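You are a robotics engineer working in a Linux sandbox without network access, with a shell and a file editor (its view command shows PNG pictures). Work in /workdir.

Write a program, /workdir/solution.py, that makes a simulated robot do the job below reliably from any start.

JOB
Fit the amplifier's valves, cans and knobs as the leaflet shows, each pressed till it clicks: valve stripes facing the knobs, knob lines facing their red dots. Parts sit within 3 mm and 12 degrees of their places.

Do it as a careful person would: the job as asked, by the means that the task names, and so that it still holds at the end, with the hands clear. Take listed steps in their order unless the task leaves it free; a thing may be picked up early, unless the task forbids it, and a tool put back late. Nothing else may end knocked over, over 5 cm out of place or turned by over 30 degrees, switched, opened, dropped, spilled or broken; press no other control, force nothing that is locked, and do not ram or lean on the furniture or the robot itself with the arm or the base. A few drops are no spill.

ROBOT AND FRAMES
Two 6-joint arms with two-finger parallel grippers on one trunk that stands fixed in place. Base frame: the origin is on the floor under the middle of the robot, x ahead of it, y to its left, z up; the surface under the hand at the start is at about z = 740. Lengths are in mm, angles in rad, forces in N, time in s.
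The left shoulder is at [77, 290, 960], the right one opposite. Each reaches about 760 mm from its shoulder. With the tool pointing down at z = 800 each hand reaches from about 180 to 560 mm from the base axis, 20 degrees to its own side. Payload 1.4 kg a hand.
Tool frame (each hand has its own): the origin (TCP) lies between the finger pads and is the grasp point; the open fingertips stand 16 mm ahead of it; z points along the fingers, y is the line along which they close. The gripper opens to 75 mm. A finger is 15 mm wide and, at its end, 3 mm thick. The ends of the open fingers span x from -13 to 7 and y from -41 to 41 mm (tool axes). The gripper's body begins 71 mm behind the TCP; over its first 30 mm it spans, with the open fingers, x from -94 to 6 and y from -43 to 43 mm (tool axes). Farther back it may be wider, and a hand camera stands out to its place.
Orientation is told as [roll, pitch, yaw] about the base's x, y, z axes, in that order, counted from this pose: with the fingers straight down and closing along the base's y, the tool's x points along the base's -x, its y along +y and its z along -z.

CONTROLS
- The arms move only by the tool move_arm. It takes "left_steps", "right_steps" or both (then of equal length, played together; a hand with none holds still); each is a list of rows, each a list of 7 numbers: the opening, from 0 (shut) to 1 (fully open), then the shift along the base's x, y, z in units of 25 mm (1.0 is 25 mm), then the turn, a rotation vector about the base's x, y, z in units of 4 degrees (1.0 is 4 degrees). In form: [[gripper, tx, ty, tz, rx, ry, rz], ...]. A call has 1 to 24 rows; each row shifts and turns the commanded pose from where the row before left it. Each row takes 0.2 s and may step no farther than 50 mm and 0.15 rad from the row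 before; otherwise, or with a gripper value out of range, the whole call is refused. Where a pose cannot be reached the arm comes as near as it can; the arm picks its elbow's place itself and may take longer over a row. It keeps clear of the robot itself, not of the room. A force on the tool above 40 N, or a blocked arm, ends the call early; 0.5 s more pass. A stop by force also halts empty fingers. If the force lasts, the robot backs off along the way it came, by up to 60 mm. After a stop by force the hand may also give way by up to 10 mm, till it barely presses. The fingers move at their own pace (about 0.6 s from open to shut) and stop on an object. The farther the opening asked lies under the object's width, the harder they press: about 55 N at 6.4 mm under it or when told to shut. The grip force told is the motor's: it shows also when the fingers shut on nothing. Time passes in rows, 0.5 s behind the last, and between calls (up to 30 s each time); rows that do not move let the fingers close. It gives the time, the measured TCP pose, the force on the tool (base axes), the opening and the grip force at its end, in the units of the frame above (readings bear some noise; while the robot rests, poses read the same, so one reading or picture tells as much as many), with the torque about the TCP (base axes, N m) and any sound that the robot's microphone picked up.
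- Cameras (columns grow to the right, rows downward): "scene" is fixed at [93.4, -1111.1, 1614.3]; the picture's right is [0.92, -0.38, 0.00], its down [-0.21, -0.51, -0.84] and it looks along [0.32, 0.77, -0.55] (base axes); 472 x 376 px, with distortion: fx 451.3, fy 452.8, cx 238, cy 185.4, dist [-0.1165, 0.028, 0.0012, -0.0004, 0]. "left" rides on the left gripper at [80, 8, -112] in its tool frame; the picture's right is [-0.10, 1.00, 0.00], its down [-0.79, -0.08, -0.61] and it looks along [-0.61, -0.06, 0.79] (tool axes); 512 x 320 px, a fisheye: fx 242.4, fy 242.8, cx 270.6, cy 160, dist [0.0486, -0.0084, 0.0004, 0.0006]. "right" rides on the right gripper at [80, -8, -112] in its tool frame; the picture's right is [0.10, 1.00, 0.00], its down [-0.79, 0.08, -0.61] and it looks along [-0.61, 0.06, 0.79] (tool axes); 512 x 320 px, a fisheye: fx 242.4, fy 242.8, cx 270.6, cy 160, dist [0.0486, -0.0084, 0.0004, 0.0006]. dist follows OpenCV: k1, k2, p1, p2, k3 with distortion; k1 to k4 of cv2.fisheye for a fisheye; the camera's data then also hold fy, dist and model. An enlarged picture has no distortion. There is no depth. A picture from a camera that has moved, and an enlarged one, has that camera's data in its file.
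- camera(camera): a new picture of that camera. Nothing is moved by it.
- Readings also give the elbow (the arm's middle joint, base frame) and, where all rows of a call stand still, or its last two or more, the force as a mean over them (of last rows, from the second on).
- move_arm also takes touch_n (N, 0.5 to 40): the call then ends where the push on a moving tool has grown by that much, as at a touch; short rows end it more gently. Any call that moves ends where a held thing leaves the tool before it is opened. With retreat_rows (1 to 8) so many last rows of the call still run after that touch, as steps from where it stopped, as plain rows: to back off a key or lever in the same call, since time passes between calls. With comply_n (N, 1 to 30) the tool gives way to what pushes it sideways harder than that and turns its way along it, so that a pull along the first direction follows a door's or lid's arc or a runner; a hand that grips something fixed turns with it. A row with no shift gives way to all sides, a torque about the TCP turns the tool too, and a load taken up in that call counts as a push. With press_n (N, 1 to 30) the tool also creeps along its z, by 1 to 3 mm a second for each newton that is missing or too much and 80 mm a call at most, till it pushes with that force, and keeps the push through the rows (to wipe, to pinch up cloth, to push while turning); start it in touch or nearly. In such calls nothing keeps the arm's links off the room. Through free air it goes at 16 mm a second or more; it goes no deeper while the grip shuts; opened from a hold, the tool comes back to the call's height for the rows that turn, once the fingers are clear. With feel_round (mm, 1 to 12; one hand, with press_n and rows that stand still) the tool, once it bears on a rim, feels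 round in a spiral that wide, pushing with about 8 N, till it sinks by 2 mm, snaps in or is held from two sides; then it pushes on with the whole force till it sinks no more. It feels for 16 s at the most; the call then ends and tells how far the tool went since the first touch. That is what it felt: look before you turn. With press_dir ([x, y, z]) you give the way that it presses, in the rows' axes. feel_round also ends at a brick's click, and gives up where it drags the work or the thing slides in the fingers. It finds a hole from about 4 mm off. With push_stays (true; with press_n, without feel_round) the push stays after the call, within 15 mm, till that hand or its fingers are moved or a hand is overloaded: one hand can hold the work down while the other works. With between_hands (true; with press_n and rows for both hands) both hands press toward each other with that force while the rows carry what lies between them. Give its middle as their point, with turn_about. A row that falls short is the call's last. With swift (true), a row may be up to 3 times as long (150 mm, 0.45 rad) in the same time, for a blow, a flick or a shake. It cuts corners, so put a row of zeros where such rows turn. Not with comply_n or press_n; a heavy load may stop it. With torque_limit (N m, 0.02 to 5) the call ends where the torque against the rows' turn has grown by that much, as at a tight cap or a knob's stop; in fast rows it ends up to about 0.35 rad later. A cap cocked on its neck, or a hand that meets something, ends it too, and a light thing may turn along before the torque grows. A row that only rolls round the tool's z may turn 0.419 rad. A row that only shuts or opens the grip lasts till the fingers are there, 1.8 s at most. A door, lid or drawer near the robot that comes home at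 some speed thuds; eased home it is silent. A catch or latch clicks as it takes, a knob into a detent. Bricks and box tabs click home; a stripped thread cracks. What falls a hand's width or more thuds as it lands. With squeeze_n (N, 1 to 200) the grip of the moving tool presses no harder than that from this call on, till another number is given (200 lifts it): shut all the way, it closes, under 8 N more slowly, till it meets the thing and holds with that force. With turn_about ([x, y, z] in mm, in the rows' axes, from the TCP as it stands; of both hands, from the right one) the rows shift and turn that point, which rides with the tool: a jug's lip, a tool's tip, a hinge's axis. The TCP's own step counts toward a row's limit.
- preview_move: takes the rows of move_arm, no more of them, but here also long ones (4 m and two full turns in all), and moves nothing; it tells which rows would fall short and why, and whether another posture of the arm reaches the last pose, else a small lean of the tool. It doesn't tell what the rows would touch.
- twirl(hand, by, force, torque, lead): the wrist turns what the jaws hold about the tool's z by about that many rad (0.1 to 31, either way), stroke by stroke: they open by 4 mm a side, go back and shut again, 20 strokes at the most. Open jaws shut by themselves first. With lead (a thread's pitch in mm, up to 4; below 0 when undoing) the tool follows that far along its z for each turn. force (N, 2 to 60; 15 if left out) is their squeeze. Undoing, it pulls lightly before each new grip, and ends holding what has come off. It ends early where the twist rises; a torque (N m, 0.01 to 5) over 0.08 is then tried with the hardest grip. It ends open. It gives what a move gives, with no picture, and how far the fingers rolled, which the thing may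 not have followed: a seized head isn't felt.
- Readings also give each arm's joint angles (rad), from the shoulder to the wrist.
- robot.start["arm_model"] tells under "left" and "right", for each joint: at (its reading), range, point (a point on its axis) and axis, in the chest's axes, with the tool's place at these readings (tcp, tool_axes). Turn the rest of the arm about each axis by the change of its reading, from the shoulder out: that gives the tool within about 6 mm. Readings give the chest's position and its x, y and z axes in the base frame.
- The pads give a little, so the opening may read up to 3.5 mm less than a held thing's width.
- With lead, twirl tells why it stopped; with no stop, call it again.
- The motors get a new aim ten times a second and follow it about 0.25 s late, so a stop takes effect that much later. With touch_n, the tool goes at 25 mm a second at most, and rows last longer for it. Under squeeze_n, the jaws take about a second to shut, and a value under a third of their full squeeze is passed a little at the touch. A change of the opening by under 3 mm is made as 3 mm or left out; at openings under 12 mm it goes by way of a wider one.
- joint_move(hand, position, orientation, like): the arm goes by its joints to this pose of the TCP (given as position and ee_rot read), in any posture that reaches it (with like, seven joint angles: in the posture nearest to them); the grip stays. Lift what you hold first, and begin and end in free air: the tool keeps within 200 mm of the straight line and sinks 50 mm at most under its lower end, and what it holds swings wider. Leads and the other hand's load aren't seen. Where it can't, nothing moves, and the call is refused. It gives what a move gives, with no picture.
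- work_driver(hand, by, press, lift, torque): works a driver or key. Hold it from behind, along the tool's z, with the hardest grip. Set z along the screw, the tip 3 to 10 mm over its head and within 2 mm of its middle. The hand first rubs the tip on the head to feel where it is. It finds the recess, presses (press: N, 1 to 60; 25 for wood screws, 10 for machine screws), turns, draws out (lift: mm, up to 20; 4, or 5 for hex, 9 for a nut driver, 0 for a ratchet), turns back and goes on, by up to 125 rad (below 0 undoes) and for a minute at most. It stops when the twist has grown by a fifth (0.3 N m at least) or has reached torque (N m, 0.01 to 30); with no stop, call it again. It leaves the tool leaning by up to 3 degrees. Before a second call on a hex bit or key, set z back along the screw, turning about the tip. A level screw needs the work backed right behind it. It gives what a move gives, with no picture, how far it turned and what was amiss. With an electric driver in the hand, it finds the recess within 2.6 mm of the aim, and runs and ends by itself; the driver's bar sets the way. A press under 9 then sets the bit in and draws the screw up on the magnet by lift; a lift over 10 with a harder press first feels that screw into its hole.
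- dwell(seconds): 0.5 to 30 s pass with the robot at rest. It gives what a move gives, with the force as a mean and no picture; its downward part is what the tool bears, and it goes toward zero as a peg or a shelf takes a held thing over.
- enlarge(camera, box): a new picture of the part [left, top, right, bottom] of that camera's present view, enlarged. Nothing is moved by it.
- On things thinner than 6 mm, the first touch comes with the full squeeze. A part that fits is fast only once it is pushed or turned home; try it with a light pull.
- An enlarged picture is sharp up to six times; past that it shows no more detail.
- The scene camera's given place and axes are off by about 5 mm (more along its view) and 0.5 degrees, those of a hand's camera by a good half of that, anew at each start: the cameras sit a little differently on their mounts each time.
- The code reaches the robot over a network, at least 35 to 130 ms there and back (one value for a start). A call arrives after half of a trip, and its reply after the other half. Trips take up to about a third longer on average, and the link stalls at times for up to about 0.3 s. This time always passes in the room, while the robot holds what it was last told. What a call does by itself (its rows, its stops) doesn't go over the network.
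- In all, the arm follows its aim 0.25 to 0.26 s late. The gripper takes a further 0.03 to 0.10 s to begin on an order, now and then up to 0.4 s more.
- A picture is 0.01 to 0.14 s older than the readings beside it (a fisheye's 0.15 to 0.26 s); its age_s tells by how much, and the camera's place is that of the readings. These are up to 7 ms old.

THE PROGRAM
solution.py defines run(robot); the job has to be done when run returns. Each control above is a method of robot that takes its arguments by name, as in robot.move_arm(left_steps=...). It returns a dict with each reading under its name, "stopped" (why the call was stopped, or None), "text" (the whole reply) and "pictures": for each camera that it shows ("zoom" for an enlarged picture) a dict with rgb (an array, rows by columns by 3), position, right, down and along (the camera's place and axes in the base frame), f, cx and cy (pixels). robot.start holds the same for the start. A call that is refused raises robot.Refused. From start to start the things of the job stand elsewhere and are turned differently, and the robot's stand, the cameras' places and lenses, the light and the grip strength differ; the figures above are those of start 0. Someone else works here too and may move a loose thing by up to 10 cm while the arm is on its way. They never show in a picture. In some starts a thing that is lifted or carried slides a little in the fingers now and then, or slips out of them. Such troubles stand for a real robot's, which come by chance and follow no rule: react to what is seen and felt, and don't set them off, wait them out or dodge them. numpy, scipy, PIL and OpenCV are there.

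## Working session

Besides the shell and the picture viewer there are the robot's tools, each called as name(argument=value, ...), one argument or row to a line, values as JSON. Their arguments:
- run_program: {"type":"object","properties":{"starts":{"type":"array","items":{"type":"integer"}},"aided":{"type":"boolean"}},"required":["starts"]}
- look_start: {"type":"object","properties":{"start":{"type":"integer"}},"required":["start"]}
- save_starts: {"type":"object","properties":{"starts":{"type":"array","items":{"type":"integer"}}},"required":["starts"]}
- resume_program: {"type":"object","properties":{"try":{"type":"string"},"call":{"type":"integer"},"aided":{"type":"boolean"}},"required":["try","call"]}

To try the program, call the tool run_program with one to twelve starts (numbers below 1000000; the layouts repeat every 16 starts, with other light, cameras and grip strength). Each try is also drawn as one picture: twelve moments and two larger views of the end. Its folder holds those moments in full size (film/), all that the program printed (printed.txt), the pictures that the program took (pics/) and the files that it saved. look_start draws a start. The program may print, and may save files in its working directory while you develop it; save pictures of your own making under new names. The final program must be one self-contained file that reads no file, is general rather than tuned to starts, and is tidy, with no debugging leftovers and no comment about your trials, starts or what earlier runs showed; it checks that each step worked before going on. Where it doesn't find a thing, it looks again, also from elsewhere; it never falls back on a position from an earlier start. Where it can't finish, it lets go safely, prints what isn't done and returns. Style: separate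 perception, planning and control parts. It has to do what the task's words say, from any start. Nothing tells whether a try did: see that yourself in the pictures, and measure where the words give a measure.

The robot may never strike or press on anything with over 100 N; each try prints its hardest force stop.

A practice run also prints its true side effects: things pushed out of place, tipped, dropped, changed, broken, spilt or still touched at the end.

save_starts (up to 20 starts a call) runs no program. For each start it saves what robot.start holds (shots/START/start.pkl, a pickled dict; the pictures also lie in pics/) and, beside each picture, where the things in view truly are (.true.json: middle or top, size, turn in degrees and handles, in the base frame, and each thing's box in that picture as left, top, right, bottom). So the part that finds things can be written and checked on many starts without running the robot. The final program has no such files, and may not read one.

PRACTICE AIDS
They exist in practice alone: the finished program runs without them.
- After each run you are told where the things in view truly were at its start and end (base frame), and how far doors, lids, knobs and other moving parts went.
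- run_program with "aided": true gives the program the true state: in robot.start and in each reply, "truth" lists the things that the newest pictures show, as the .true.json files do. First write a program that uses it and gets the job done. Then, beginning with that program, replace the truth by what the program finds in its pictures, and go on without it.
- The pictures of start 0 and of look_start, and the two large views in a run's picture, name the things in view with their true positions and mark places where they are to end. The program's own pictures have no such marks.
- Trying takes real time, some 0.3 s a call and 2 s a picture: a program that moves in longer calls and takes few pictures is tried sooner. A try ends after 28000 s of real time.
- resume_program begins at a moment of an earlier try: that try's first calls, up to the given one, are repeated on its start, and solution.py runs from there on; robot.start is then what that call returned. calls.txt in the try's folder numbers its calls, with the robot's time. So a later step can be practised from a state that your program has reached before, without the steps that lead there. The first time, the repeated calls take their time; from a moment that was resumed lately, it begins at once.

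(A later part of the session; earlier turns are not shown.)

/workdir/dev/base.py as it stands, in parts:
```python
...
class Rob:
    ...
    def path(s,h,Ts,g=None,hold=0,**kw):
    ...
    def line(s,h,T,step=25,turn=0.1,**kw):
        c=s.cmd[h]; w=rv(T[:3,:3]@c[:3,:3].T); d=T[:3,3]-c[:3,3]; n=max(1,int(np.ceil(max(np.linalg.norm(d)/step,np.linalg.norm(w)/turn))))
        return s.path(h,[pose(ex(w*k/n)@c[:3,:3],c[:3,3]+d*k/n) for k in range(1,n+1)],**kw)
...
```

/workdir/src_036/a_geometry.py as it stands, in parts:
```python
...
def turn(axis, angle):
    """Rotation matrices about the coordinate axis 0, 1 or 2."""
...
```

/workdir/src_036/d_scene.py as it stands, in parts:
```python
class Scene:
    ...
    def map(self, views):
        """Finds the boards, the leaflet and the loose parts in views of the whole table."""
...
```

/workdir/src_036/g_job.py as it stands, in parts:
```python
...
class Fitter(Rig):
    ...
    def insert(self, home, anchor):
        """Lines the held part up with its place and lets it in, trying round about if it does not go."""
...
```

run_program(
  starts=[1012,1013,1014,1015,1016,1017,1018,1019,1020,1021,1022,1023],
)

```text
start 1012: the program ran to its end; ended at 2034 s after 940 calls; force stops 0; side effects: none; picture: runs/037_start1012/film.png
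truly, at the start (base frame, mm): valve amplifier middle [448.0, 38.0, 796.0], turned -4.0 degrees; rectifier valve middle [646.0, 296.0, 758.0], turned 163.0 degrees; power valve middle [595.0, 304.0, 794.0], turned -110.0 degrees; power valve middle [591.0, -261.0, 794.0], turned -40.0 degrees; driver valve middle [394.0, 347.0, 755.0], turned 151.0 degrees; driver valve middle [363.0, -212.0, 755.0], turned -95.0 degrees; screening can middle [525.0, 236.0, 792.0], turned -90.0 degrees; screening can middle [548.0, -177.0, 780.0], turned -126.0 degrees; tone knob middle [411.0, 238.0, 749.0], turned -98.0 degrees; volume knob middle [612.0, -150.0, 758.0], turned -180.0 degrees; tone knob middle [442.0, -339.0, 749.0], turned 89.0 degrees; valve board middle [525.0, 270.0, 749.0], turned -90.0 degrees; knob board middle [522.0, -227.0, 749.0], turned -90.0 degrees
truly, at the end (base frame, mm): valve amplifier middle [448.0, 38.0, 796.0], turned -4.0 degrees; rectifier valve middle [453.0, 100.0, 830.0], turned -8.0 degrees; power valve middle [340.0, 42.0, 831.0], turned -5.0 degrees; power valve middle [555.0, 26.0, 831.0], turned -4.0 degrees; driver valve middle [408.0, 35.0, 818.0], turned -4.0 degrees; driver valve middle [487.0, 29.0, 818.0], turned -4.0 degrees; screening can middle [408.0, 35.0, 830.0], turned -120.0 degrees; screening can middle [487.0, 29.0, 830.0], turned 108.0 degrees; tone knob middle [525.0, -38.0, 804.0], turned -6.0 degrees; volume knob middle [443.0, -30.0, 804.0], turned -4.0 degrees; tone knob middle [361.0, -26.0, 804.0], turned -4.0 degrees; valve board middle [525.0, 270.0, 749.0], turned -90.0 degrees; knob board middle [522.0, -227.0, 749.0], turned -90.0 degrees
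Trying again: a screening can is not where it was.
All parts are fitted and have clicked home.

start 1013: the program ran to its end; ended at 1503 s after 725 calls; force stops 0; side effects: none; picture: runs/037_start1013/film.png
truly, at the start (base frame, mm): valve amplifier middle [496.0, 12.0, 796.0], turned 173.0 degrees; rectifier valve middle [564.0, 186.0, 793.0], turned -73.0 degrees; power valve middle [585.0, 250.0, 794.0], turned -128.0 degrees; power valve middle [356.0, -257.0, 755.0], turned -89.0 degrees; driver valve middle [519.0, 272.0, 781.0], turned -93.0 degrees; driver valve middle [545.0, -404.0, 755.0], turned -178.0 degrees; screening can middle [427.0, 227.0, 780.0], turned -103.0 degrees; screening can middle [525.0, -246.0, 792.0], turned -90.0 degrees; tone knob middle [445.0, 287.0, 767.0], turned -69.0 degrees; volume knob middle [582.0, -255.0, 767.0], turned -96.0 degrees; tone knob middle [471.0, -402.0, 749.0], turned -96.0 degrees; knob board middle [525.0, -280.0, 749.0], turned -90.0 degrees
truly, at the end (base frame, mm): valve amplifier middle [496.0, 12.0, 796.0], turned 173.0 degrees; rectifier valve middle [489.0, -49.0, 830.0], turned 174.0 degrees; power valve middle [604.0, 4.0, 831.0], turned 174.0 degrees; power valve middle [389.0, 29.0, 831.0], turned 171.0 degrees; driver valve middle [536.0, 14.0, 818.0], turned 173.0 degrees; driver valve middle [457.0, 23.0, 818.0], turned 172.0 degrees; screening can middle [536.0, 14.0, 830.0], turned 73.0 degrees; screening can middle [457.0, 23.0, 830.0], turned -98.0 degrees; tone knob middle [586.0, 72.0, 804.0], turned 173.0 degrees; volume knob middle [504.0, 80.0, 804.0], turned 173.0 degrees; tone knob middle [423.0, 91.0, 804.0], turned 174.0 degrees;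 knob board middle [525.0, -280.0, 749.0], turned -90.0 degrees; valve board middle [508.0, 240.0, 749.0], turned -108.0 degrees
All parts are fitted and have clicked home.

start 1014: the program ran to its end; ended at 1161 s after 563 calls; force stops 0; side effects: none; picture: runs/037_start1014/film.png
truly, at the start (base frame, mm): valve amplifier middle [523.0, -87.0, 796.0], turned -90.0 degrees; rectifier valve middle [602.0, 140.0, 793.0], turned -63.0 degrees; power valve middle [626.0, 313.0, 755.0], turned -18.0 degrees; power valve middle [596.0, -370.0, 794.0], turned -35.0 degrees; driver valve middle [542.0, 217.0, 781.0], turned -83.0 degrees; driver valve middle [526.0, -376.0, 781.0], turned -125.0 degrees; screening can middle [512.0, 137.0, 780.0], turned -24.0 degrees; screening can middle [456.0, -345.0, 780.0], turned 19.0 degrees; tone knob middle [479.0, 204.0, 767.0], turned 142.0 degrees; volume knob middle [575.0, -290.0, 767.0], turned -71.0 degrees; tone knob middle [433.0, -405.0, 767.0], turned -27.0 degrees; knob board middle [523.0, -342.0, 749.0], turned -85.0 degrees
truly, at the end (base frame, mm): valve amplifier middle [523.0, -87.0, 796.0], turned -90.0 degrees; rectifier valve middle [585.0, -87.0, 830.0], turned -89.0 degrees; power valve middle [520.0, -195.0, 831.0], turned -89.0 degrees; power valve middle [518.0, 21.0, 831.0], turned -91.0 degrees; driver valve middle [517.0, -47.0, 818.0], turned -90.0 degrees; driver valve middle [517.0, -127.0, 818.0], turned -90.0 degrees; screening can middle [517.0, -47.0, 830.0], turned 136.0 degrees; screening can middle [517.0, -127.0, 830.0], turned -125.0 degrees; tone knob middle [453.0, -6.0, 804.0], turned -89.0 degrees; volume knob middle [455.0, -88.0, 804.0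], turned -90.0 degrees; tone knob middle [454.0, -170.0, 804.0], turned -89.0 degrees; knob board middle [523.0, -342.0, 749.0], turned -85.0 degrees; valve board middle [537.0, 184.0, 749.0], turned -98.0 degrees
All parts are fitted and have clicked home.

start 1015: the program ran to its end; ended at 1937 s after 899 calls; force stops 0; side effects: none; picture: runs/037_start1015/film.png
truly, at the start (base frame, mm): valve amplifier middle [443.0, 106.0, 796.0], turned 3.0 degrees; rectifier valve middle [646.0, 359.0, 758.0], turned -18.0 degrees; power valve middle [546.0, 505.0, 755.0], turned -55.0 degrees; power valve middle [674.0, -221.0, 755.0], turned 104.0 degrees; driver valve middle [534.0, 442.0, 777.0], turned -84.0 degrees; driver valve middle [524.0, -148.0, 781.0], turned -132.0 degrees; screening can middle [519.0, 317.0, 792.0], turned -92.0 degrees; screening can middle [552.0, -11.0, 761.0], turned 94.0 degrees; tone knob middle [381.0, 340.0, 749.0], turned 141.0 degrees; volume knob middle [644.0, -81.0, 749.0], turned -29.0 degrees; tone knob middle [410.0, -166.0, 749.0], turned 85.0 degrees; valve board middle [521.0, 351.0, 749.0], turned -92.0 degrees; knob board middle [525.0, -114.0, 749.0], turned -92.0 degrees
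truly, at the end (base frame, mm): valve amplifier middle [443.0, 106.0, 796.0], turned 3.0 degrees; rectifier valve middle [440.0, 168.0, 830.0], turned 4.0 degrees; power valve middle [336.0, 98.0, 831.0], turned 4.0 degrees; power valve middle [551.0, 107.0, 831.0], turned 2.0 degrees; driver valve middle [483.0, 102.0, 818.0], turned 3.0 degrees; driver valve middle [404.0, 99.0, 818.0], turned 3.0 degrees; screening can middle [404.0, 99.0, 830.0], turned -124.0 degrees; screening can middle [483.0, 102.0, 830.0], turned 135.0 degrees; tone knob middle [528.0, 40.0, 804.0], turned 1.0 degrees; volume knob middle [446.0, 39.0, 804.0], turned 3.0 degrees; tone knob middle [365.0, 33.0, 804.0], turned 3.0 degrees; valve board middle [521.0, 351.0, 749.0], turned -92.0 degrees; knob board middle [523.0, -113.0, 749.0], turned -92.0 degrees
Trying again: a rectifier valve is not where it was.
Trying again: a rectifier valve is not where it was.
Leaving out a view: the left arm: a row fell short.
Trying again: the tone knob cannot be fitted as it is held.
Trying again: the mark of the tone knob has to be looked at again.
All parts are fitted and have clicked home.

start 1016: the program ran to its end; ended at 1873 s after 894 calls; force stops 0; side effects: none; picture: runs/037_start1016/film.png
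truly, at the start (base frame, mm): valve amplifier middle [451.0, 37.0, 796.0], turned 1.0 degrees; rectifier valve middle [638.0, 252.0, 759.0], turned 104.0 degrees; power valve middle [453.0, 453.0, 755.0], turned 91.0 degrees; power valve middle [358.0, -193.0, 755.0], turned -91.0 degrees; driver valve middle [342.0, 347.0, 755.0], turned -2.0 degrees; driver valve middle [525.0, -214.0, 781.0], turned -130.0 degrees; screening can middle [525.0, 286.0, 792.0], turned -90.0 degrees; screening can middle [701.0, -141.0, 762.0], turned -6.0 degrees; tone knob middle [372.0, 259.0, 749.0], turned 86.0 degrees; volume knob middle [435.0, -131.0, 767.0], turned -36.0 degrees; tone knob middle [443.0, -290.0, 752.0], turned 44.0 degrees; valve board middle [525.0, 320.0, 749.0], turned -90.0 degrees; knob board middle [525.0, -180.0, 749.0], turned -90.0 degrees
truly, at the end (base frame, mm): valve amplifier middle [451.0, 37.0, 796.0], turned 1.0 degrees; rectifier valve middle [450.0, 99.0, 830.0], turned 1.0 degrees; power valve middle [343.0, 31.0, 831.0], turned 3.0 degrees; power valve middle [559.0, 35.0, 831.0], turned 1.0 degrees; driver valve middle [411.0, 30.0, 818.0], turned 1.0 degrees; driver valve middle [491.0, 31.0, 818.0], turned 1.0 degrees; screening can middle [411.0, 30.0, 830.0], turned -130.0 degrees; screening can middle [491.0, 31.0, 830.0], turned 73.0 degrees; tone knob middle [370.0, -35.0, 804.0], turned 1.0 degrees; volume knob middle [452.0, -31.0, 804.0], turned 1.0 degrees; tone knob middle [534.0, -32.0, 804.0], turned -1.0 degrees; valve board middle [525.0, 320.0, 749.0], turned -90.0 degrees; knob board middle [525.0, -180.0, 749.0], turned -90.0 degrees
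Trying again: the rectifier valve has slid in the left hand.
Trying again: the driver valve does not go into its place.
All parts are fitted and have clicked home.

start 1017: the program ran to its end; ended at 1379 s after 662 calls; force stops 0; side effects: none; picture: runs/037_start1017/film.png
truly, at the start (base frame, mm): valve amplifier middle [484.0, -32.0, 796.0], turned -13.0 degrees; rectifier valve middle [586.0, 189.0, 793.0], turned -52.0 degrees; power valve middle [683.0, 260.0, 755.0], turned 93.0 degrees; power valve middle [594.0, -328.0, 794.0], turned -42.0 degrees; driver valve middle [512.0, 304.0, 755.0], turned 108.0 degrees; driver valve middle [524.0, -325.0, 781.0], turned -132.0 degrees; screening can middle [486.0, 162.0, 780.0], turned 84.0 degrees; screening can middle [695.0, -234.0, 762.0], turned 16.0 degrees; tone knob middle [418.0, 230.0, 767.0], turned -157.0 degrees; volume knob middle [373.0, -248.0, 749.0], turned -168.0 degrees; tone knob middle [440.0, -344.0, 767.0], turned 68.0 degrees; valve board middle [515.0, 219.0, 749.0], turned -87.0 degrees; knob board middle [525.0, -291.0, 749.0], turned -92.0 degrees
truly, at the end (base frame, mm): valve amplifier middle [484.0, -32.0, 796.0], turned -13.0 degrees; rectifier valve middle [498.0, 28.0, 830.0], turned -13.0 degrees; power valve middle [589.0, -60.0, 831.0], turned -12.0 degrees; power valve middle [378.0, -12.0, 831.0], turned -14.0 degrees; driver valve middle [522.0, -47.0, 818.0], turned -12.0 degrees; driver valve middle [444.0, -29.0, 818.0], turned -13.0 degrees; screening can middle [444.0, -29.0, 830.0], turned -16.0 degrees; screening can middle [522.0, -47.0, 830.0], turned 33.0 degrees; tone knob middle [389.0, -82.0, 804.0], turned -14.0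 degrees; volume knob middle [469.0, -99.0, 804.0], turned -13.0 degrees; tone knob middle [549.0, -119.0, 804.0], turned -9.0 degrees; knob board middle [525.0, -291.0, 749.0], turned -92.0 degrees; valve board middle [515.0, 219.0, 749.0], turned -87.0 degrees
Trying again: a screening can is not where it was.
All parts are fitted and have clicked home.

start 1018: the program ran to its end; ended at 1368 s after 646 calls; force stops 0; side effects: none; picture: runs/037_start1018/film.png
truly, at the start (base frame, mm): valve amplifier middle [465.0, 12.0, 796.0], turned -24.0 degrees; rectifier valve middle [595.0, 236.0, 793.0], turned -55.0 degrees; power valve middle [742.0, 288.0, 755.0], turned -26.0 degrees; power valve middle [595.0, -264.0, 794.0], turned -40.0 degrees; driver valve middle [525.0, 304.0, 781.0], turned -75.0 degrees; driver valve middle [525.0, -264.0, 781.0], turned -130.0 degrees; screening can middle [525.0, 236.0, 792.0], turned -90.0 degrees; screening can middle [525.0, -196.0, 792.0], turned -90.0 degrees; tone knob middle [468.0, 156.0, 749.0], turned 171.0 degrees; volume knob middle [433.0, -210.0, 767.0], turned -141.0 degrees; tone knob middle [455.0, -264.0, 767.0], turned -35.0 degrees; valve board middle [525.0, 270.0, 749.0], turned -90.0 degrees; knob board middle [525.0, -230.0, 749.0], turned -90.0 degrees
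truly, at the end (base frame, mm): valve amplifier middle [460.0, 7.0, 796.0], turned -27.0 degrees; rectifier valve middle [488.0, 63.0, 830.0], turned -28.0 degrees; power valve middle [555.0, -45.0, 831.0], turned -30.0 degrees; power valve middle [362.0, 52.0, 831.0], turned -30.0 degrees; driver valve middle [493.0, -16.0, 818.0], turned -27.0 degrees; driver valve middle [422.0, 20.0, 818.0], turned -27.0 degrees; screening can middle [422.0, 20.0, 830.0], turned -117.0 degrees; screening can middle [493.0, -16.0, 830.0], turned -147.0 degrees; tone knob middle [502.0, -92.0, 804.0], turned -22.0 degrees; volume knob middle [430.0, -53.0, 804.0], turned -27.0 degrees; tone knob middle [356.0, -18.0, 804.0], turned -27.0 degrees; valve board middle [525.0, 270.0, 749.0], turned -90.0 degrees; knob board middle [525.0, -230.0, 749.0], turned -90.0 degrees
Trying again: the amplifier has moved.
All parts are fitted and have clicked home.

start 1019: the program ran to its end; ended at 1415 s after 661 calls; force stops 0; side effects: none; picture: runs/037_start1019/film.png
truly, at the start (base frame, mm): valve amplifier middle [510.0, 17.0, 796.0], turned -4.0 degrees; rectifier valve middle [595.0, 186.0, 793.0], turned -55.0 degrees; power valve middle [595.0, 254.0, 794.0], turned -110.0 degrees; power valve middle [592.0, -308.0, 794.0], turned -40.0 degrees; driver valve middle [525.0, 254.0, 781.0], turned -75.0 degrees; driver valve middle [483.0, -397.0, 755.0], turned -3.0 degrees; screening can middle [525.0, 186.0, 792.0], turned -90.0 degrees; screening can middle [608.0, -219.0, 780.0], turned -84.0 degrees; tone knob middle [435.0, 169.0, 767.0], turned -70.0 degrees; volume knob middle [537.0, -217.0, 767.0], turned 83.0 degrees; tone knob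 middle [423.0, -321.0, 767.0], turned -23.0 degrees; knob board middle [522.0, -274.0, 749.0], turned -90.0 degrees
truly, at the end (base frame, mm): valve amplifier middle [510.0, 17.0, 796.0], turned -4.0 degrees; rectifier valve middle [514.0, 79.0, 830.0], turned -4.0 degrees; power valve middle [402.0, 20.0, 831.0], turned -6.0 degrees; power valve middle [617.0, 6.0, 831.0], turned -4.0 degrees; driver valve middle [470.0, 14.0, 818.0], turned -4.0 degrees; screening can middle [470.0, 14.0, 830.0], turned -54.0 degrees; screening can middle [549.0, 8.0, 830.0], turned 48.0 degrees; tone knob middle [423.0, -47.0, 804.0], turned -7.0 degrees; volume knob middle [505.0, -51.0, 804.0], turned -5.0 degrees; tone knob middle [587.0, -58.0, 804.0], turned -5.0 degrees; knob board middle [522.0, -274.0, 749.0], turned -90.0 degrees; valve board middle [525.0, 220.0, 749.0], turned -90.0 degrees
All parts are fitted and have clicked home.

start 1020: the program ran to its end; ended at 1590 s after 751 calls; force stops 0; side effects: none; picture: runs/037_start1020/film.png
truly, at the start (base frame, mm): valve amplifier middle [519.0, 29.0, 796.0], turned -3.0 degrees; rectifier valve middle [697.0, 298.0, 758.0], turned 161.0 degrees; power valve middle [610.0, 331.0, 794.0], turned -96.0 degrees; power valve middle [698.0, -313.0, 755.0], turned 179.0 degrees; driver valve middle [463.0, 383.0, 755.0], turned -165.0 degrees; driver valve middle [575.0, -264.0, 781.0], turned -130.0 degrees; screening can middle [536.0, 217.0, 780.0], turned -127.0 degrees; screening can middle [605.0, -163.0, 780.0], turned 91.0 degrees; tone knob middle [449.0, 221.0, 749.0], turned -21.0 degrees; volume knob middle [509.0, -245.0, 767.0], turned 62.0 degrees; tone knob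 middle [475.0, -306.0, 749.0], turned 42.0 degrees; valve board middle [550.0, 280.0, 749.0], turned -76.0 degrees; knob board middle [575.0, -230.0, 749.0], turned -90.0 degrees
truly, at the end (base frame, mm): valve amplifier middle [519.0, 29.0, 796.0], turned -3.0 degrees; rectifier valve middle [522.0, 91.0, 830.0], turned -3.0 degrees; power valve middle [411.0, 30.0, 831.0], turned -2.0 degrees; power valve middle [627.0, 20.0, 831.0], turned -3.0 degrees; driver valve middle [559.0, 21.0, 818.0], turned -4.0 degrees; driver valve middle [479.0, 25.0, 818.0], turned -3.0 degrees; screening can middle [479.0, 25.0, 830.0], turned 37.0 degrees; screening can middle [559.0, 21.0, 830.0], turned -89.0 degrees; tone knob middle [434.0, -37.0, 804.0], turned -2.0 degrees; volume knob middle [516.0, -39.0, 804.0], turned -3.0 degrees; tone knob middle [598.0, -45.0, 804.0], turned -2.0 degrees; valve board middle [550.0, 280.0, 749.0], turned -76.0 degrees; knob board middle [575.0, -230.0, 749.0], turned -90.0 degrees
Trying again: the left hand cannot get at a rectifier valve.
All parts are fitted and have clicked home.

start 1021: the program ran to its end; ended at 1577 s after 767 calls; force stops 0; side effects: none; picture: runs/037_start1021/film.png
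truly, at the start (base frame, mm): valve amplifier middle [432.0, 1.0, 796.0], turned -15.0 degrees; rectifier valve middle [661.0, 197.0, 758.0], turned 103.0 degrees; power valve middle [599.0, 402.0, 755.0], turned 178.0 degrees; power valve middle [678.0, -277.0, 755.0], turned -140.0 degrees; driver valve middle [487.0, 352.0, 755.0], turned -97.0 degrees; driver valve middle [494.0, -273.0, 781.0], turned -133.0 degrees; screening can middle [685.0, 258.0, 762.0], turned -45.0 degrees; screening can middle [413.0, -205.0, 780.0], turned -94.0 degrees; tone knob middle [447.0, 228.0, 767.0], turned -91.0 degrees; volume knob middle [567.0, -193.0, 767.0], turned 172.0 degrees; tone knob middle [372.0, -291.0, 752.0], turned -83.0 degrees; valve board middle [525.0, 270.0, 749.0], turned -90.0 degrees; knob board middle [496.0, -239.0, 749.0], turned -93.0 degrees
truly, at the end (base frame, mm): valve amplifier middle [432.0, 1.0, 796.0], turned -15.0 degrees; rectifier valve middle [448.0, 61.0, 830.0], turned -15.0 degrees; power valve middle [535.0, -31.0, 831.0], turned -14.0 degrees; power valve middle [327.0, 26.0, 831.0], turned -15.0 degrees; driver valve middle [469.0, -15.0, 818.0], turned -14.0 degrees; driver valve middle [392.0, 6.0, 818.0], turned -17.0 degrees; screening can middle [392.0, 6.0, 830.0], turned -64.0 degrees; screening can middle [469.0, -15.0, 830.0], turned -112.0 degrees; tone knob middle [493.0, -88.0, 804.0], turned -11.0 degrees; volume knob middle [414.0, -64.0, 804.0], turned -16.0 degrees; tone knob middle [335.0, -45.0, 804.0], turned -16.0 degrees; knob board middle [496.0, -239.0, 749.0], turned -93.0 degrees; valve board middle [525.0, 270.0, 749.0], turned -90.0 degrees
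Trying again: the left arm cannot reach along its way.
Trying again: a screening can is not where it was.
All parts are fitted and have clicked home.

start 1022: the program ran to its end; ended at 1397 s after 688 calls; force stops 0; side effects: none; picture: runs/037_start1022/film.png
truly, at the start (base frame, mm): valve amplifier middle [525.0, 120.0, 796.0], turned -90.0 degrees; rectifier valve middle [595.0, 336.0, 793.0], turned -55.0 degrees; power valve middle [675.0, 422.0, 759.0], turned 99.0 degrees; power valve middle [606.0, -158.0, 794.0], turned -35.0 degrees; driver valve middle [459.0, 490.0, 755.0], turned -173.0 degrees; driver valve middle [536.0, -163.0, 781.0], turned -125.0 degrees; screening can middle [525.0, 336.0, 792.0], turned -91.0 degrees; screening can middle [581.0, -94.0, 780.0], turned 44.0 degrees; tone knob middle [448.0, 394.0, 767.0], turned 92.0 degrees; volume knob middle [454.0, -77.0, 767.0], turned -87.0 degrees; tone knob middle [457.0, -268.0, 752.0], turned 124.0 degrees; valve board middle [525.0, 370.0, 749.0], turned -90.0 degrees; knob board middle [533.0, -130.0, 749.0], turned -85.0 degrees
truly, at the end (base frame, mm): valve amplifier middle [525.0, 120.0, 796.0], turned -90.0 degrees; rectifier valve middle [587.0, 120.0, 830.0], turned -91.0 degrees; power valve middle [521.0, 12.0, 831.0], turned -90.0 degrees; power valve middle [521.0, 228.0, 831.0], turned -92.0 degrees; driver valve middle [519.0, 80.0, 818.0], turned -90.0 degrees; driver valve middle [519.0, 160.0, 818.0], turned -92.0 degrees; screening can middle [519.0, 160.0, 830.0], turned -155.0 degrees; screening can middle [519.0, 80.0, 830.0], turned -135.0 degrees; tone knob middle [455.0, 202.0, 804.0], turned -92.0 degrees; volume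 knob middle [457.0, 120.0, 804.0], turned -91.0 degrees; tone knob middle [455.0, 38.0, 804.0], turned -91.0 degrees; valve board middle [524.0, 370.0, 749.0], turned -90.0 degrees; knob board middle [533.0, -130.0, 749.0], turned -85.0 degrees
Trying again: the screening can does not click in this place, and may belong in the other.
All parts are fitted and have clicked home.

start 1023: the program ran to its end; ended at 1576 s after 737 calls; force stops 0; side effects: none; picture: runs/037_start1023/film.png
truly, at the start (base frame, mm): valve amplifier middle [490.0, 44.0, 796.0], turned 7.0 degrees; rectifier valve middle [709.0, 288.0, 758.0], turned 125.0 degrees; power valve middle [758.0, 339.0, 755.0], turned -157.0 degrees; power valve middle [564.0, -314.0, 755.0], turned 101.0 degrees; driver valve middle [470.0, 394.0, 755.0], turned -72.0 degrees; driver valve middle [544.0, -209.0, 781.0], turned -130.0 degrees; screening can middle [480.0, 177.0, 779.0], turned -97.0 degrees; screening can middle [512.0, -131.0, 780.0], turned 71.0 degrees; tone knob middle [465.0, 320.0, 767.0], turned -105.0 degrees; volume knob middle [618.0, -128.0, 767.0], turned -107.0 degrees; tone knob middle [474.0, -209.0, 767.0], turned -35.0 degrees; valve board middle [549.0, 296.0, 749.0], turned -97.0 degrees; knob board middle [544.0, -175.0, 749.0], turned -90.0 degrees
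truly, at the end (base frame, mm): valve amplifier middle [490.0, 44.0, 796.0], turned 7.0 degrees; rectifier valve middle [483.0, 105.0, 830.0], turned 6.0 degrees; power valve middle [598.0, 53.0, 831.0], turned 7.0 degrees; power valve middle [384.0, 27.0, 831.0], turned 7.0 degrees; driver valve middle [451.0, 33.0, 818.0], turned 7.0 degrees; driver valve middle [531.0, 42.0, 818.0], turned 6.0 degrees; screening can middle [451.0, 33.0, 830.0], turned 2.0 degrees; screening can middle [531.0, 42.0, 830.0], turned -109.0 degrees; tone knob middle [417.0, -36.0, 804.0], turned 5.0 degrees; volume knob middle [499.0, -24.0, 804.0], turned 7.0 degrees; tone knob middle [580.0, -16.0, 804.0], turned 7.0 degrees; valve board middle [549.0, 296.0, 749.0], turned -97.0 degrees; knob board middle [544.0, -175.0, 749.0], turned -90.0 degrees
Trying again: a volume knob seems to have moved.
Trying again: a volume knob is not where it was.
All parts are fitted and have clicked home.
```

```bash
cd /workdir; ls runs/037_start1018 runs/037_start1018/film | head -40; cmp solution.py runs/037_start1018/solution.py && echo same; head -5 runs/037_start1018/calls.txt | cut -c1-250; for s in $(seq 1012 1023); do echo -n "$s: "; grep -o -i -h -E "thud|pop|snap|crack|left the tool|blocked" runs/037_start$s/calls.txt | sort | uniq -c | tr '\n' ' '; echo; done; sed -n 183,345p solution.py | grep -n -i -E "places|valve\(|knob\(|Kind\(" | cut -c1-170
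```

```text
runs/037_start1018:
calls.txt
film
film.png
pics
printed.txt
solution.py

runs/037_start1018/film:
00_0s.png
01_42s.png
02_94s.png
03_122s.png
04_221s.png
05_337s.png
06_469s.png
07_646s.png
08_884s.png
09_1038s.png
10_1216s.png
11_1368s.png
same
1 1.8 s move_arm
2 4.9 s move_arm
3 5.0 s enlarge
4 9.1 s move_arm
5 9.2 s enlarge
1012: 
1013: 
1014: 
1015: 
1016: 
1017: 
1018: 
1019: 
1020: 
1021: 
1022: 
1023: 
25:    places: tuple       # where it belongs on the plate
43:    def is_valve(self):
51:def valve(name, label, base, bulb, grips, places, hover):
53:    return Kind(name, label, (np.array([(15, 0), (15, base)], float), bulb),
55:                grips, places, -np.pi / 2, 14, hover)
58:def knob(name, label, radius, places):
60:    return Kind(name, label, (profile,), ((radius, 0, 18),), (5, 9, 13), places, np.pi / 2, 12, 17)
63:RECTIFIER = valve("rectifier valve", BROWN_BASE, 20,
65:POWER = valve("power valve", BLACK_BASE, 20,
67:DRIVER = valve("driver valve", RED_BASE, 18,
69:CAN = Kind("screening can", METAL, (np.array([(22, 0), (22, 66), (20.4, 69)], float),), ((22, 0, 69),),
71:VOLUME = knob("volume knob", BLACK_KNOB, 17, (DIALS[0][:2],))
72:TONE = knob("tone knob", RED_KNOB, 12.5, (DIALS[1][:2], DIALS[2][:2]))
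143:    solids += [drum(T @ pose(p=(x, y, 0)), 19, 0, 10) for x, y in DRIVER.places]
```

View /workdir/runs/037_start1018/film.png

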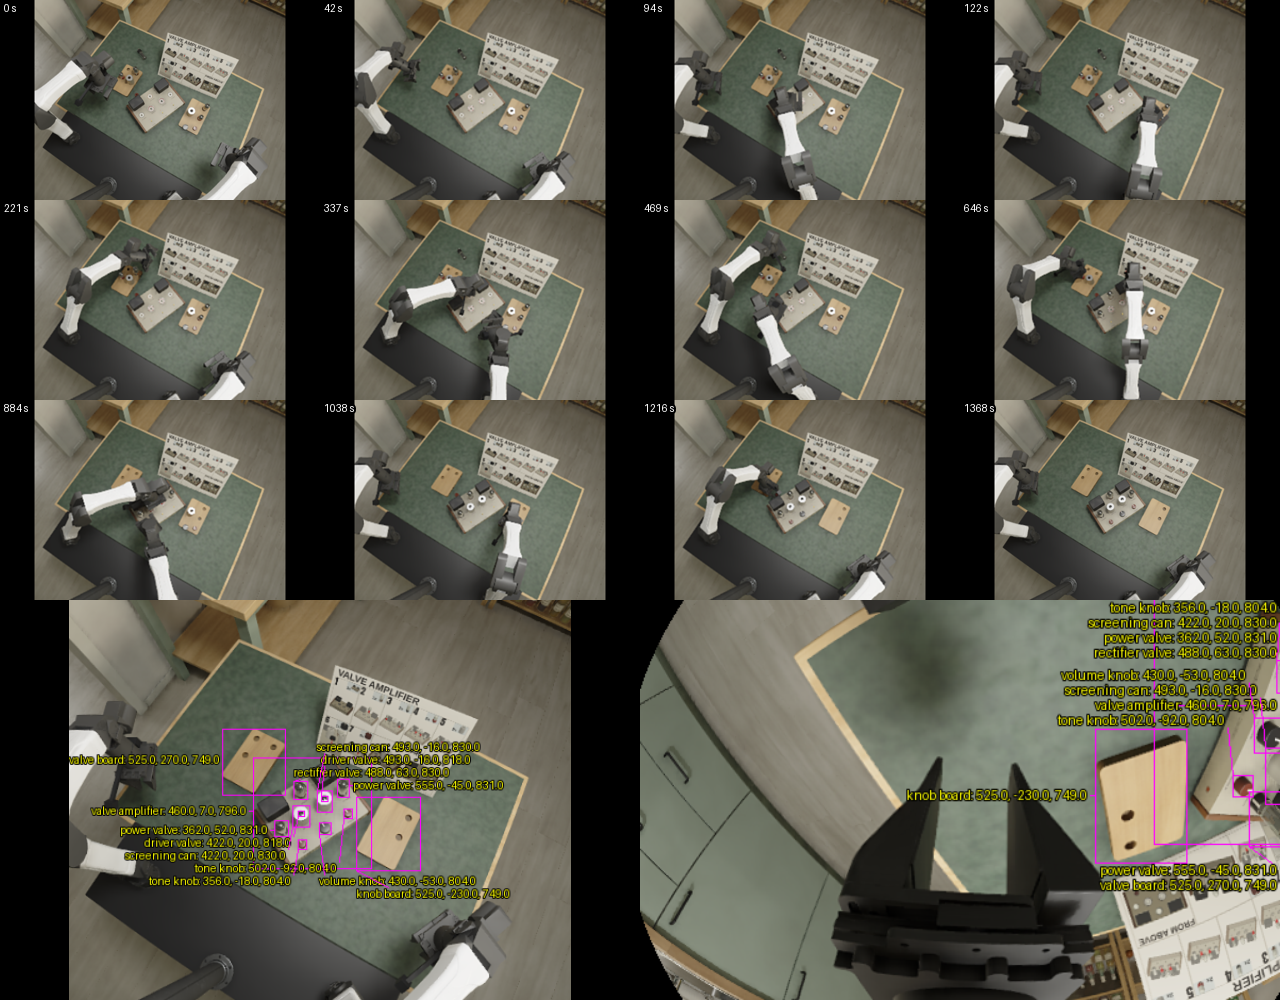

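View /workdir/runs/037_start1019/film.png

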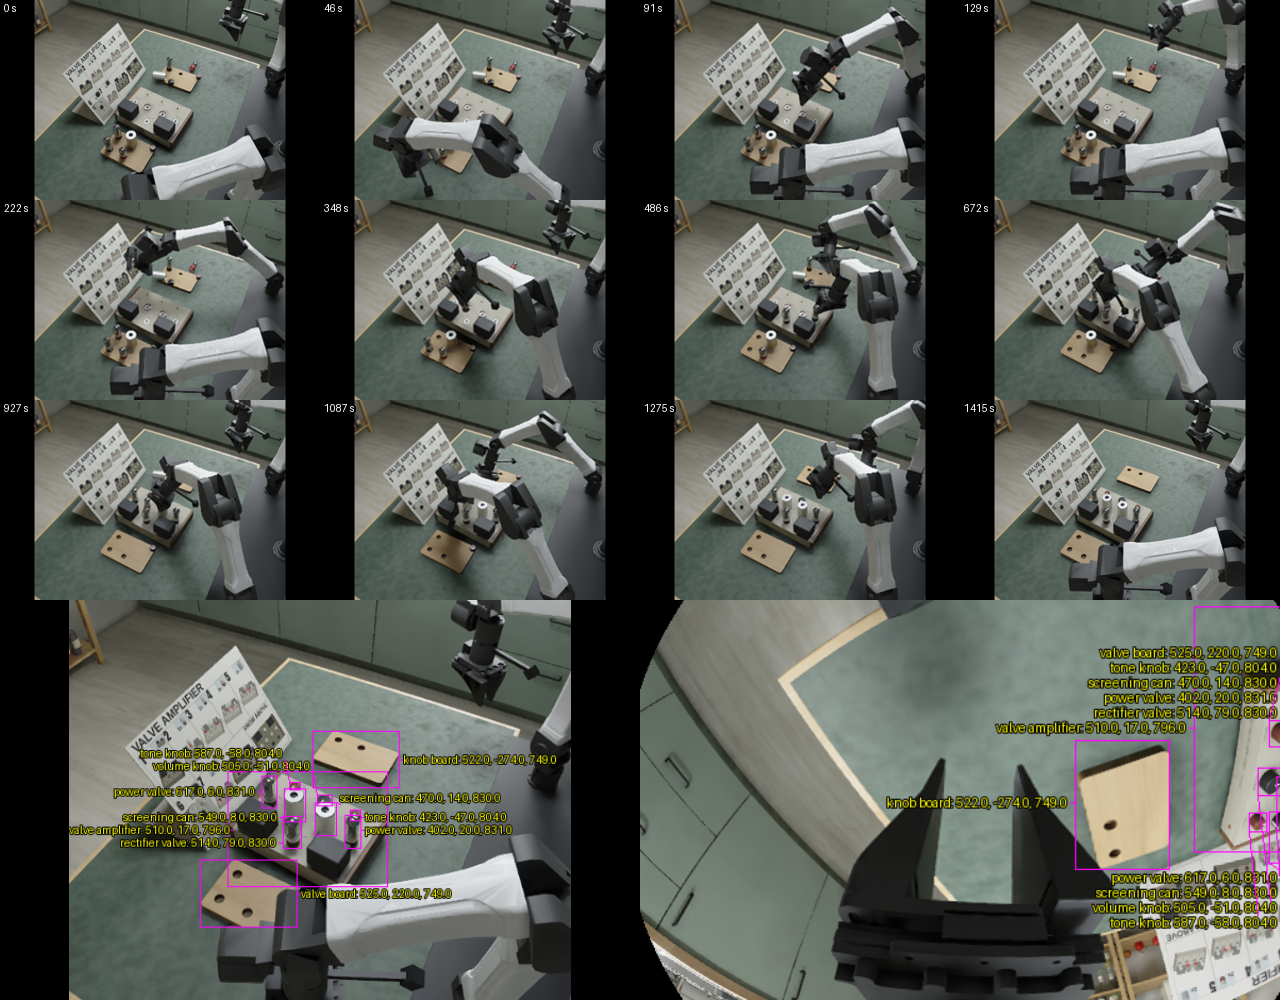

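```bash
cd /workdir; cat > dev/t90.py <<'E'
import sys; sys.path.insert(0,'/workdir')
import numpy as np, solution as S
K={'r':S.RECTIFIER,'p':S.POWER,'d':S.DRIVER,'c':S.CAN,'v':S.VOLUME,'t':S.TONE}
D={
1012:"448 38 -4|r 453 100 -8|p 340 42 -5|p 555 26 -4|d 408 35 -4|d 487 29 -4|c 408 35 0|c 487 29 0|t 525 -38 -6|v 443 -30 -4|t 361 -26 -4",
1013:"496 12 173|r 489 -49 174|p 604 4 174|p 389 29 171|d 536 14 173|d 457 23 172|c 536 14 0|c 457 23 0|t 586 72 173|v 504 80 173|t 423 91 174",
1014:"523 -87 -90|r 585 -87 -89|p 520 -195 -89|p 518 21 -91|d 517 -47 -90|d 517 -127 -90|c 517 -47 0|c 517 -127 0|t 453 -6 -89|v 455 -88 -90|t 454 -170 -89",
1015:"443 106 3|r 440 168 4|p 336 98 4|p 551 107 2|d 483 102 3|d 404 99 3|c 404 99 0|c 483 102 0|t 528 40 1|v 446 39 3|t 365 33 3",
1016:"451 37 1|r 450 99 1|p 343 31 3|p 559 35 1|d 411 30 1|d 491 31 1|c 411 30 0|c 491 31 0|t 370 -35 1|v 452 -31 1|t 534 -32 -1",
1017:"484 -32 -13|r 498 28 -13|p 589 -60 -12|p 378 -12 -14|d 522 -47 -12|d 444 -29 -13|c 444 -29 0|c 522 -47 0|t 389 -82 -14|v 469 -99 -13|t 549 -119 -9",
1018:"460 7 -27|r 488 63 -28|p 555 -45 -30|p 362 52 -30|d 493 -16 -27|d 422 20 -27|c 422 20 0|c 493 -16 0|t 502 -92 -22|v 430 -53 -27|t 356 -18 -27",
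1019:"510 17 -4|r 514 79 -4|p 402 20 -6|p 617 6 -4|d 470 14 -4|c 470 14 0|c 549 8 0|t 423 -47 -7|v 505 -51 -5|t 587 -58 -5",
1020:"519 29 -3|r 522 91 -3|p 411 30 -2|p 627 20 -3|d 559 21 -4|d 479 25 -3|c 479 25 0|c 559 21 0|t 434 -37 -2|v 516 -39 -3|t 598 -45 -2",
1021:"432 1 -15|r 448 61 -15|p 535 -31 -14|p 327 26 -15|d 469 -15 -14|d 392 6 -17|c 392 6 0|c 469 -15 0|t 493 -88 -11|v 414 -64 -16|t 335 -45 -16",
1022:"525 120 -90|r 587 120 -91|p 521 12 -90|p 521 228 -92|d 519 80 -90|d 519 160 -92|c 519 160 0|c 519 80 0|t 455 202 -92|v 457 120 -91|t 455 38 -91",
1023:"490 44 7|r 483 105 6|p 598 53 7|p 384 27 7|d 451 33 7|d 531 42 6|c 451 33 0|c 531 42 0|t 417 -36 5|v 499 -24 7|t 580 -16 7"}
for s,t in D.items():
    f=t.split('|'); ax,ay,aw=map(float,f[0].split()); R=S.turn(2,np.radians(aw))[:2,:2]; e=[];a=[]
    for g in f[1:]:
        k,x,y,w=g.split(); p=R.T@(np.array([float(x),float(y)])-[ax,ay])
        e.append(min(np.linalg.norm(p-np.array(q[:2])) for q in K[k].places))
        if k!='c': a.append(abs((float(w)-aw+180)%360-180))
    print(s,len(e),'max mm %.1f'%max(e),'max deg',max(a))
E
python dev/t90.py; ls runs/037_start1019/pics | grep png | wc -l; ls runs/037_start1019/pics | grep png | tr '\n' ' ' | cut -c1-1500; echo; cat dev/mont.py | head -20; ls runs/037_start1019/film
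```

```text
1012 10 max mm 0.7 max deg 4.0
1013 10 max mm 1.2 max deg 2.0
1014 10 max mm 1.4 max deg 1.0
1015 10 max mm 1.8 max deg 2.0
1016 10 max mm 0.7 max deg 2.0
1017 10 max mm 0.9 max deg 4.0
1018 10 max mm 1.1 max deg 5.0
1019 9 max mm 0.7 max deg 3.0
1020 10 max mm 0.8 max deg 1.0
1021 10 max mm 1.0 max deg 4.0
1022 10 max mm 0.0 max deg 2.0
1023 10 max mm 1.1 max deg 2.0
185
000_left.png 000_right.png 000_scene.png 004_zoom.png 008_zoom.png 011_zoom.png 015_zoom.png 017_zoom.png 020_zoom.png 022_zoom.png 025_zoom.png 027_zoom.png 031_zoom.png 035_zoom.png 037_zoom.png 040_zoom.png 044_zoom.png 048_zoom.png 051_zoom.png 055_zoom.png 058_zoom.png 062_zoom.png 065_zoom.png 070_zoom.png 072_zoom.png 075_zoom.png 078_zoom.png 081_zoom.png 085_zoom.png 089_zoom.png 091_zoom.png 096_zoom.png 100_zoom.png 102_zoom.png 107_zoom.png 110_zoom.png 114_zoom.png 117_zoom.png 121_zoom.png 125_zoom.png 129_zoom.png 133_zoom.png 135_zoom.png 138_zoom.png 142_zoom.png 149_zoom.png 152_zoom.png 155_zoom.png 157_zoom.png 158_zoom.png 165_zoom.png 166_zoom.png 179_zoom.png 181_zoom.png 183_zoom.png 187_zoom.png 196_zoom.png 201_zoom.png 204_zoom.png 206_zoom.png 207_zoom.png 213_zoom.png 214_zoom.png 222_zoom.png 223_zoom.png 232_zoom.png 233_zoom.png 245_zoom.png 247_zoom.png 249_zoom.png 252_zoom.png 263_zoom.png 268_zoom.png 271_zoom.png 273_zoom.png 274_zoom.png 280_zoom.png 281_zoom.png 292_zoom.png 294_zoom.png 296_zoom.png 300_zoom.png 307_zoom.png 312_zoom.png 316_zoom.png 318_zoom.png 319_zoom.png 323_zoom.png 324_zoom.png 336_zoom.png 338_zoom.png 341_zoom.png 344_zoom.png 356_zoom.png 361_zoom.png 364_zoom.png 368_zoom.png 370_zoom.png 372_zoom.png 382_zoom.png 385_zoom.png 387_zoom.png 390_zoom.png 393_zoom.png 395_zoom.png 396_zoom.png 400_zoom.png 401_zoom.png 411_zoom.png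 413_zoom.png 415_zoom.png 418_zoom.png 427_zoom.png 430_zoom.png 433_zoom.png 435

import sys,cv2,numpy as np
run,cols,size=sys.argv[1],int(sys.argv[2]),int(sys.argv[3]); ims=[]
for n in sys.argv[4:]:
    n,*c=n.split(':'); im=cv2.imread(f'/workdir/runs/{run}/pics/{int(n):03d}_zoom.png')
    if c: h=int(c[0])//2; cx,cy=(int(c[1]),int(c[2])) if len(c)>1 else (im.shape[1]//2,im.shape[0]//2); im=im[max(cy-h,0):cy+h,max(cx-h,0):cx+h]
    im=cv2.resize(im,(size,size),interpolation=cv2.INTER_CUBIC); cv2.putText(im,n,(4,16),0,.6,(0,255,255),2); ims.append(im)
while len(ims)%cols: ims.append(0*ims[0])
cv2.imwrite('/workdir/view/a.png',np.vstack([np.hstack(ims[i:i+cols]) for i in range(0,len(ims),cols)]))
00_0s.png
01_46s.png
02_91s.png
03_129s.png
04_222s.png
05_348s.png
06_486s.png
07_672s.png
08_927s.png
09_1087s.png
10_1275s.png
11_1415s.png
```

```bash
cd /workdir; python dev/mont.py 037_start1019 5 280 318 319 323 324 336 338 341 344 356 361 364 368 370 372 382 385 387 390 393 395 396 400 401 411 413
```

```text
(no output)
```

View /workdir/view/a.png

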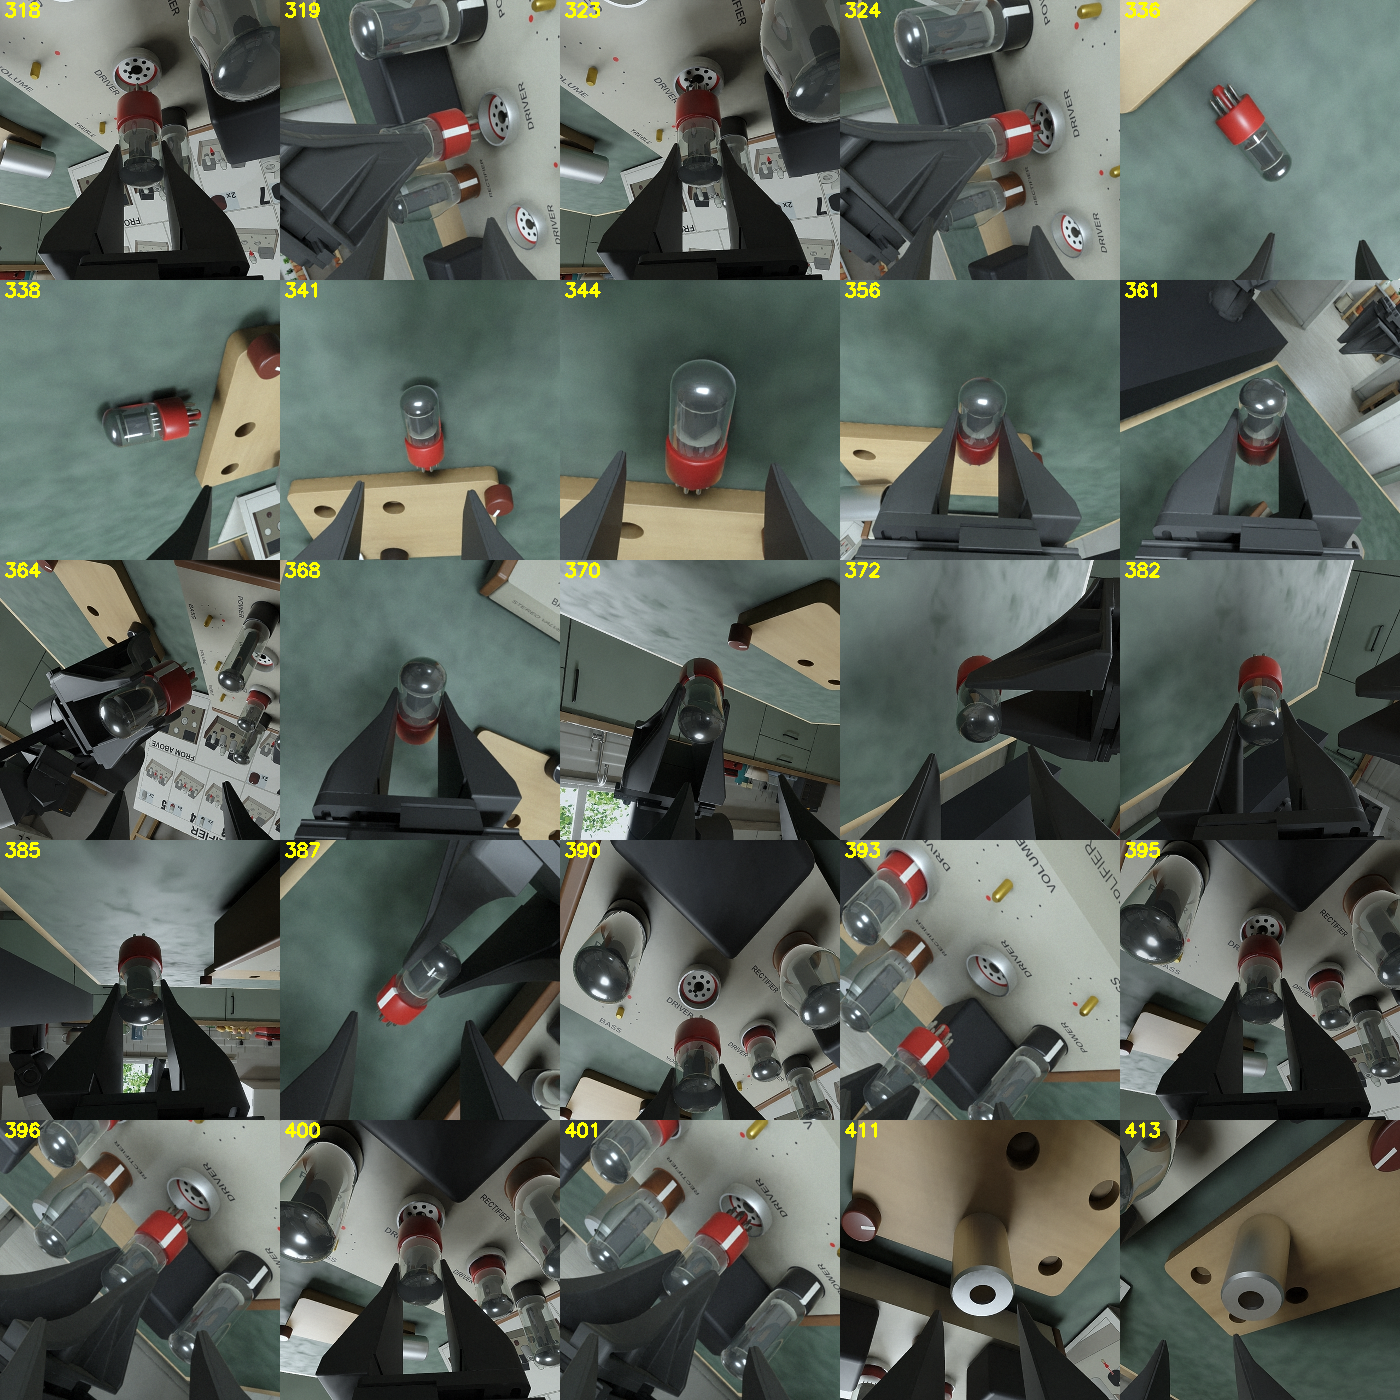

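```bash
cd /workdir; python - <<'E'
import cv2,glob,numpy as np
fs=sorted(glob.glob('runs/037_start1018/film/*.png')); ims=[cv2.imread(f) for f in fs]; print(ims[0].shape)
h,w=ims[0].shape[:2]
out=[]
for f,im in zip(fs,ims):
    c=im[int(.36*h):int(.70*h),int(.32*w):int(.64*w)]; c=cv2.resize(c,(340,290),interpolation=cv2.INTER_CUBIC)
    for x in range(0,340,68): cv2.line(c,(x,0),(x,290),(0,255,255),1)
    cv2.putText(c,f.split('/')[-1],(4,16),0,.6,(0,0,255),2); out.append(c)
cv2.imwrite('view/b.png',np.vstack([np.hstack(out[i:i+4]) for i in range(0,12,4)]))
E
grep -n "amplifier has moved" -B14 -A4 solution.py | cut -c1-140
```

```text
(400, 640, 3)
2569-        self.make_way(hand, way)
2570-        self.go(hand, lifted(self.room(hand), self.calibration.joints(hand, way[2])[0], self.carried(hand)))
2571-        self.part.may_have_rolled(3)
2572-        views, anchor = [self.look(hand, home[:3, 3], 120, search=True)], None
2573-        hovering = Part(kind, shifted(home, low * UP), self.part.odds)
2574-        for _ in range(3):
2575-            if self.move_to_post(helper, hovering, views[1:], way):
2576-                anchor = self.look(helper, home[:3, 3] + 15 * UP, 95, search=True)
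2577-                views.append(anchor)
2578-                if anchor.dots >= 8:
2579-                    break
2580-        if not any(view.dots for view in views):
2581-            self.find_amplifier(helper)
2582-        if len(self.calibration.places) > places:
2583:            raise Trouble("the amplifier has moved")
2584-        self.go_to(hand, way[2])
2585-        return anchor
2586-
2587-    def insert(self, home, anchor):
```

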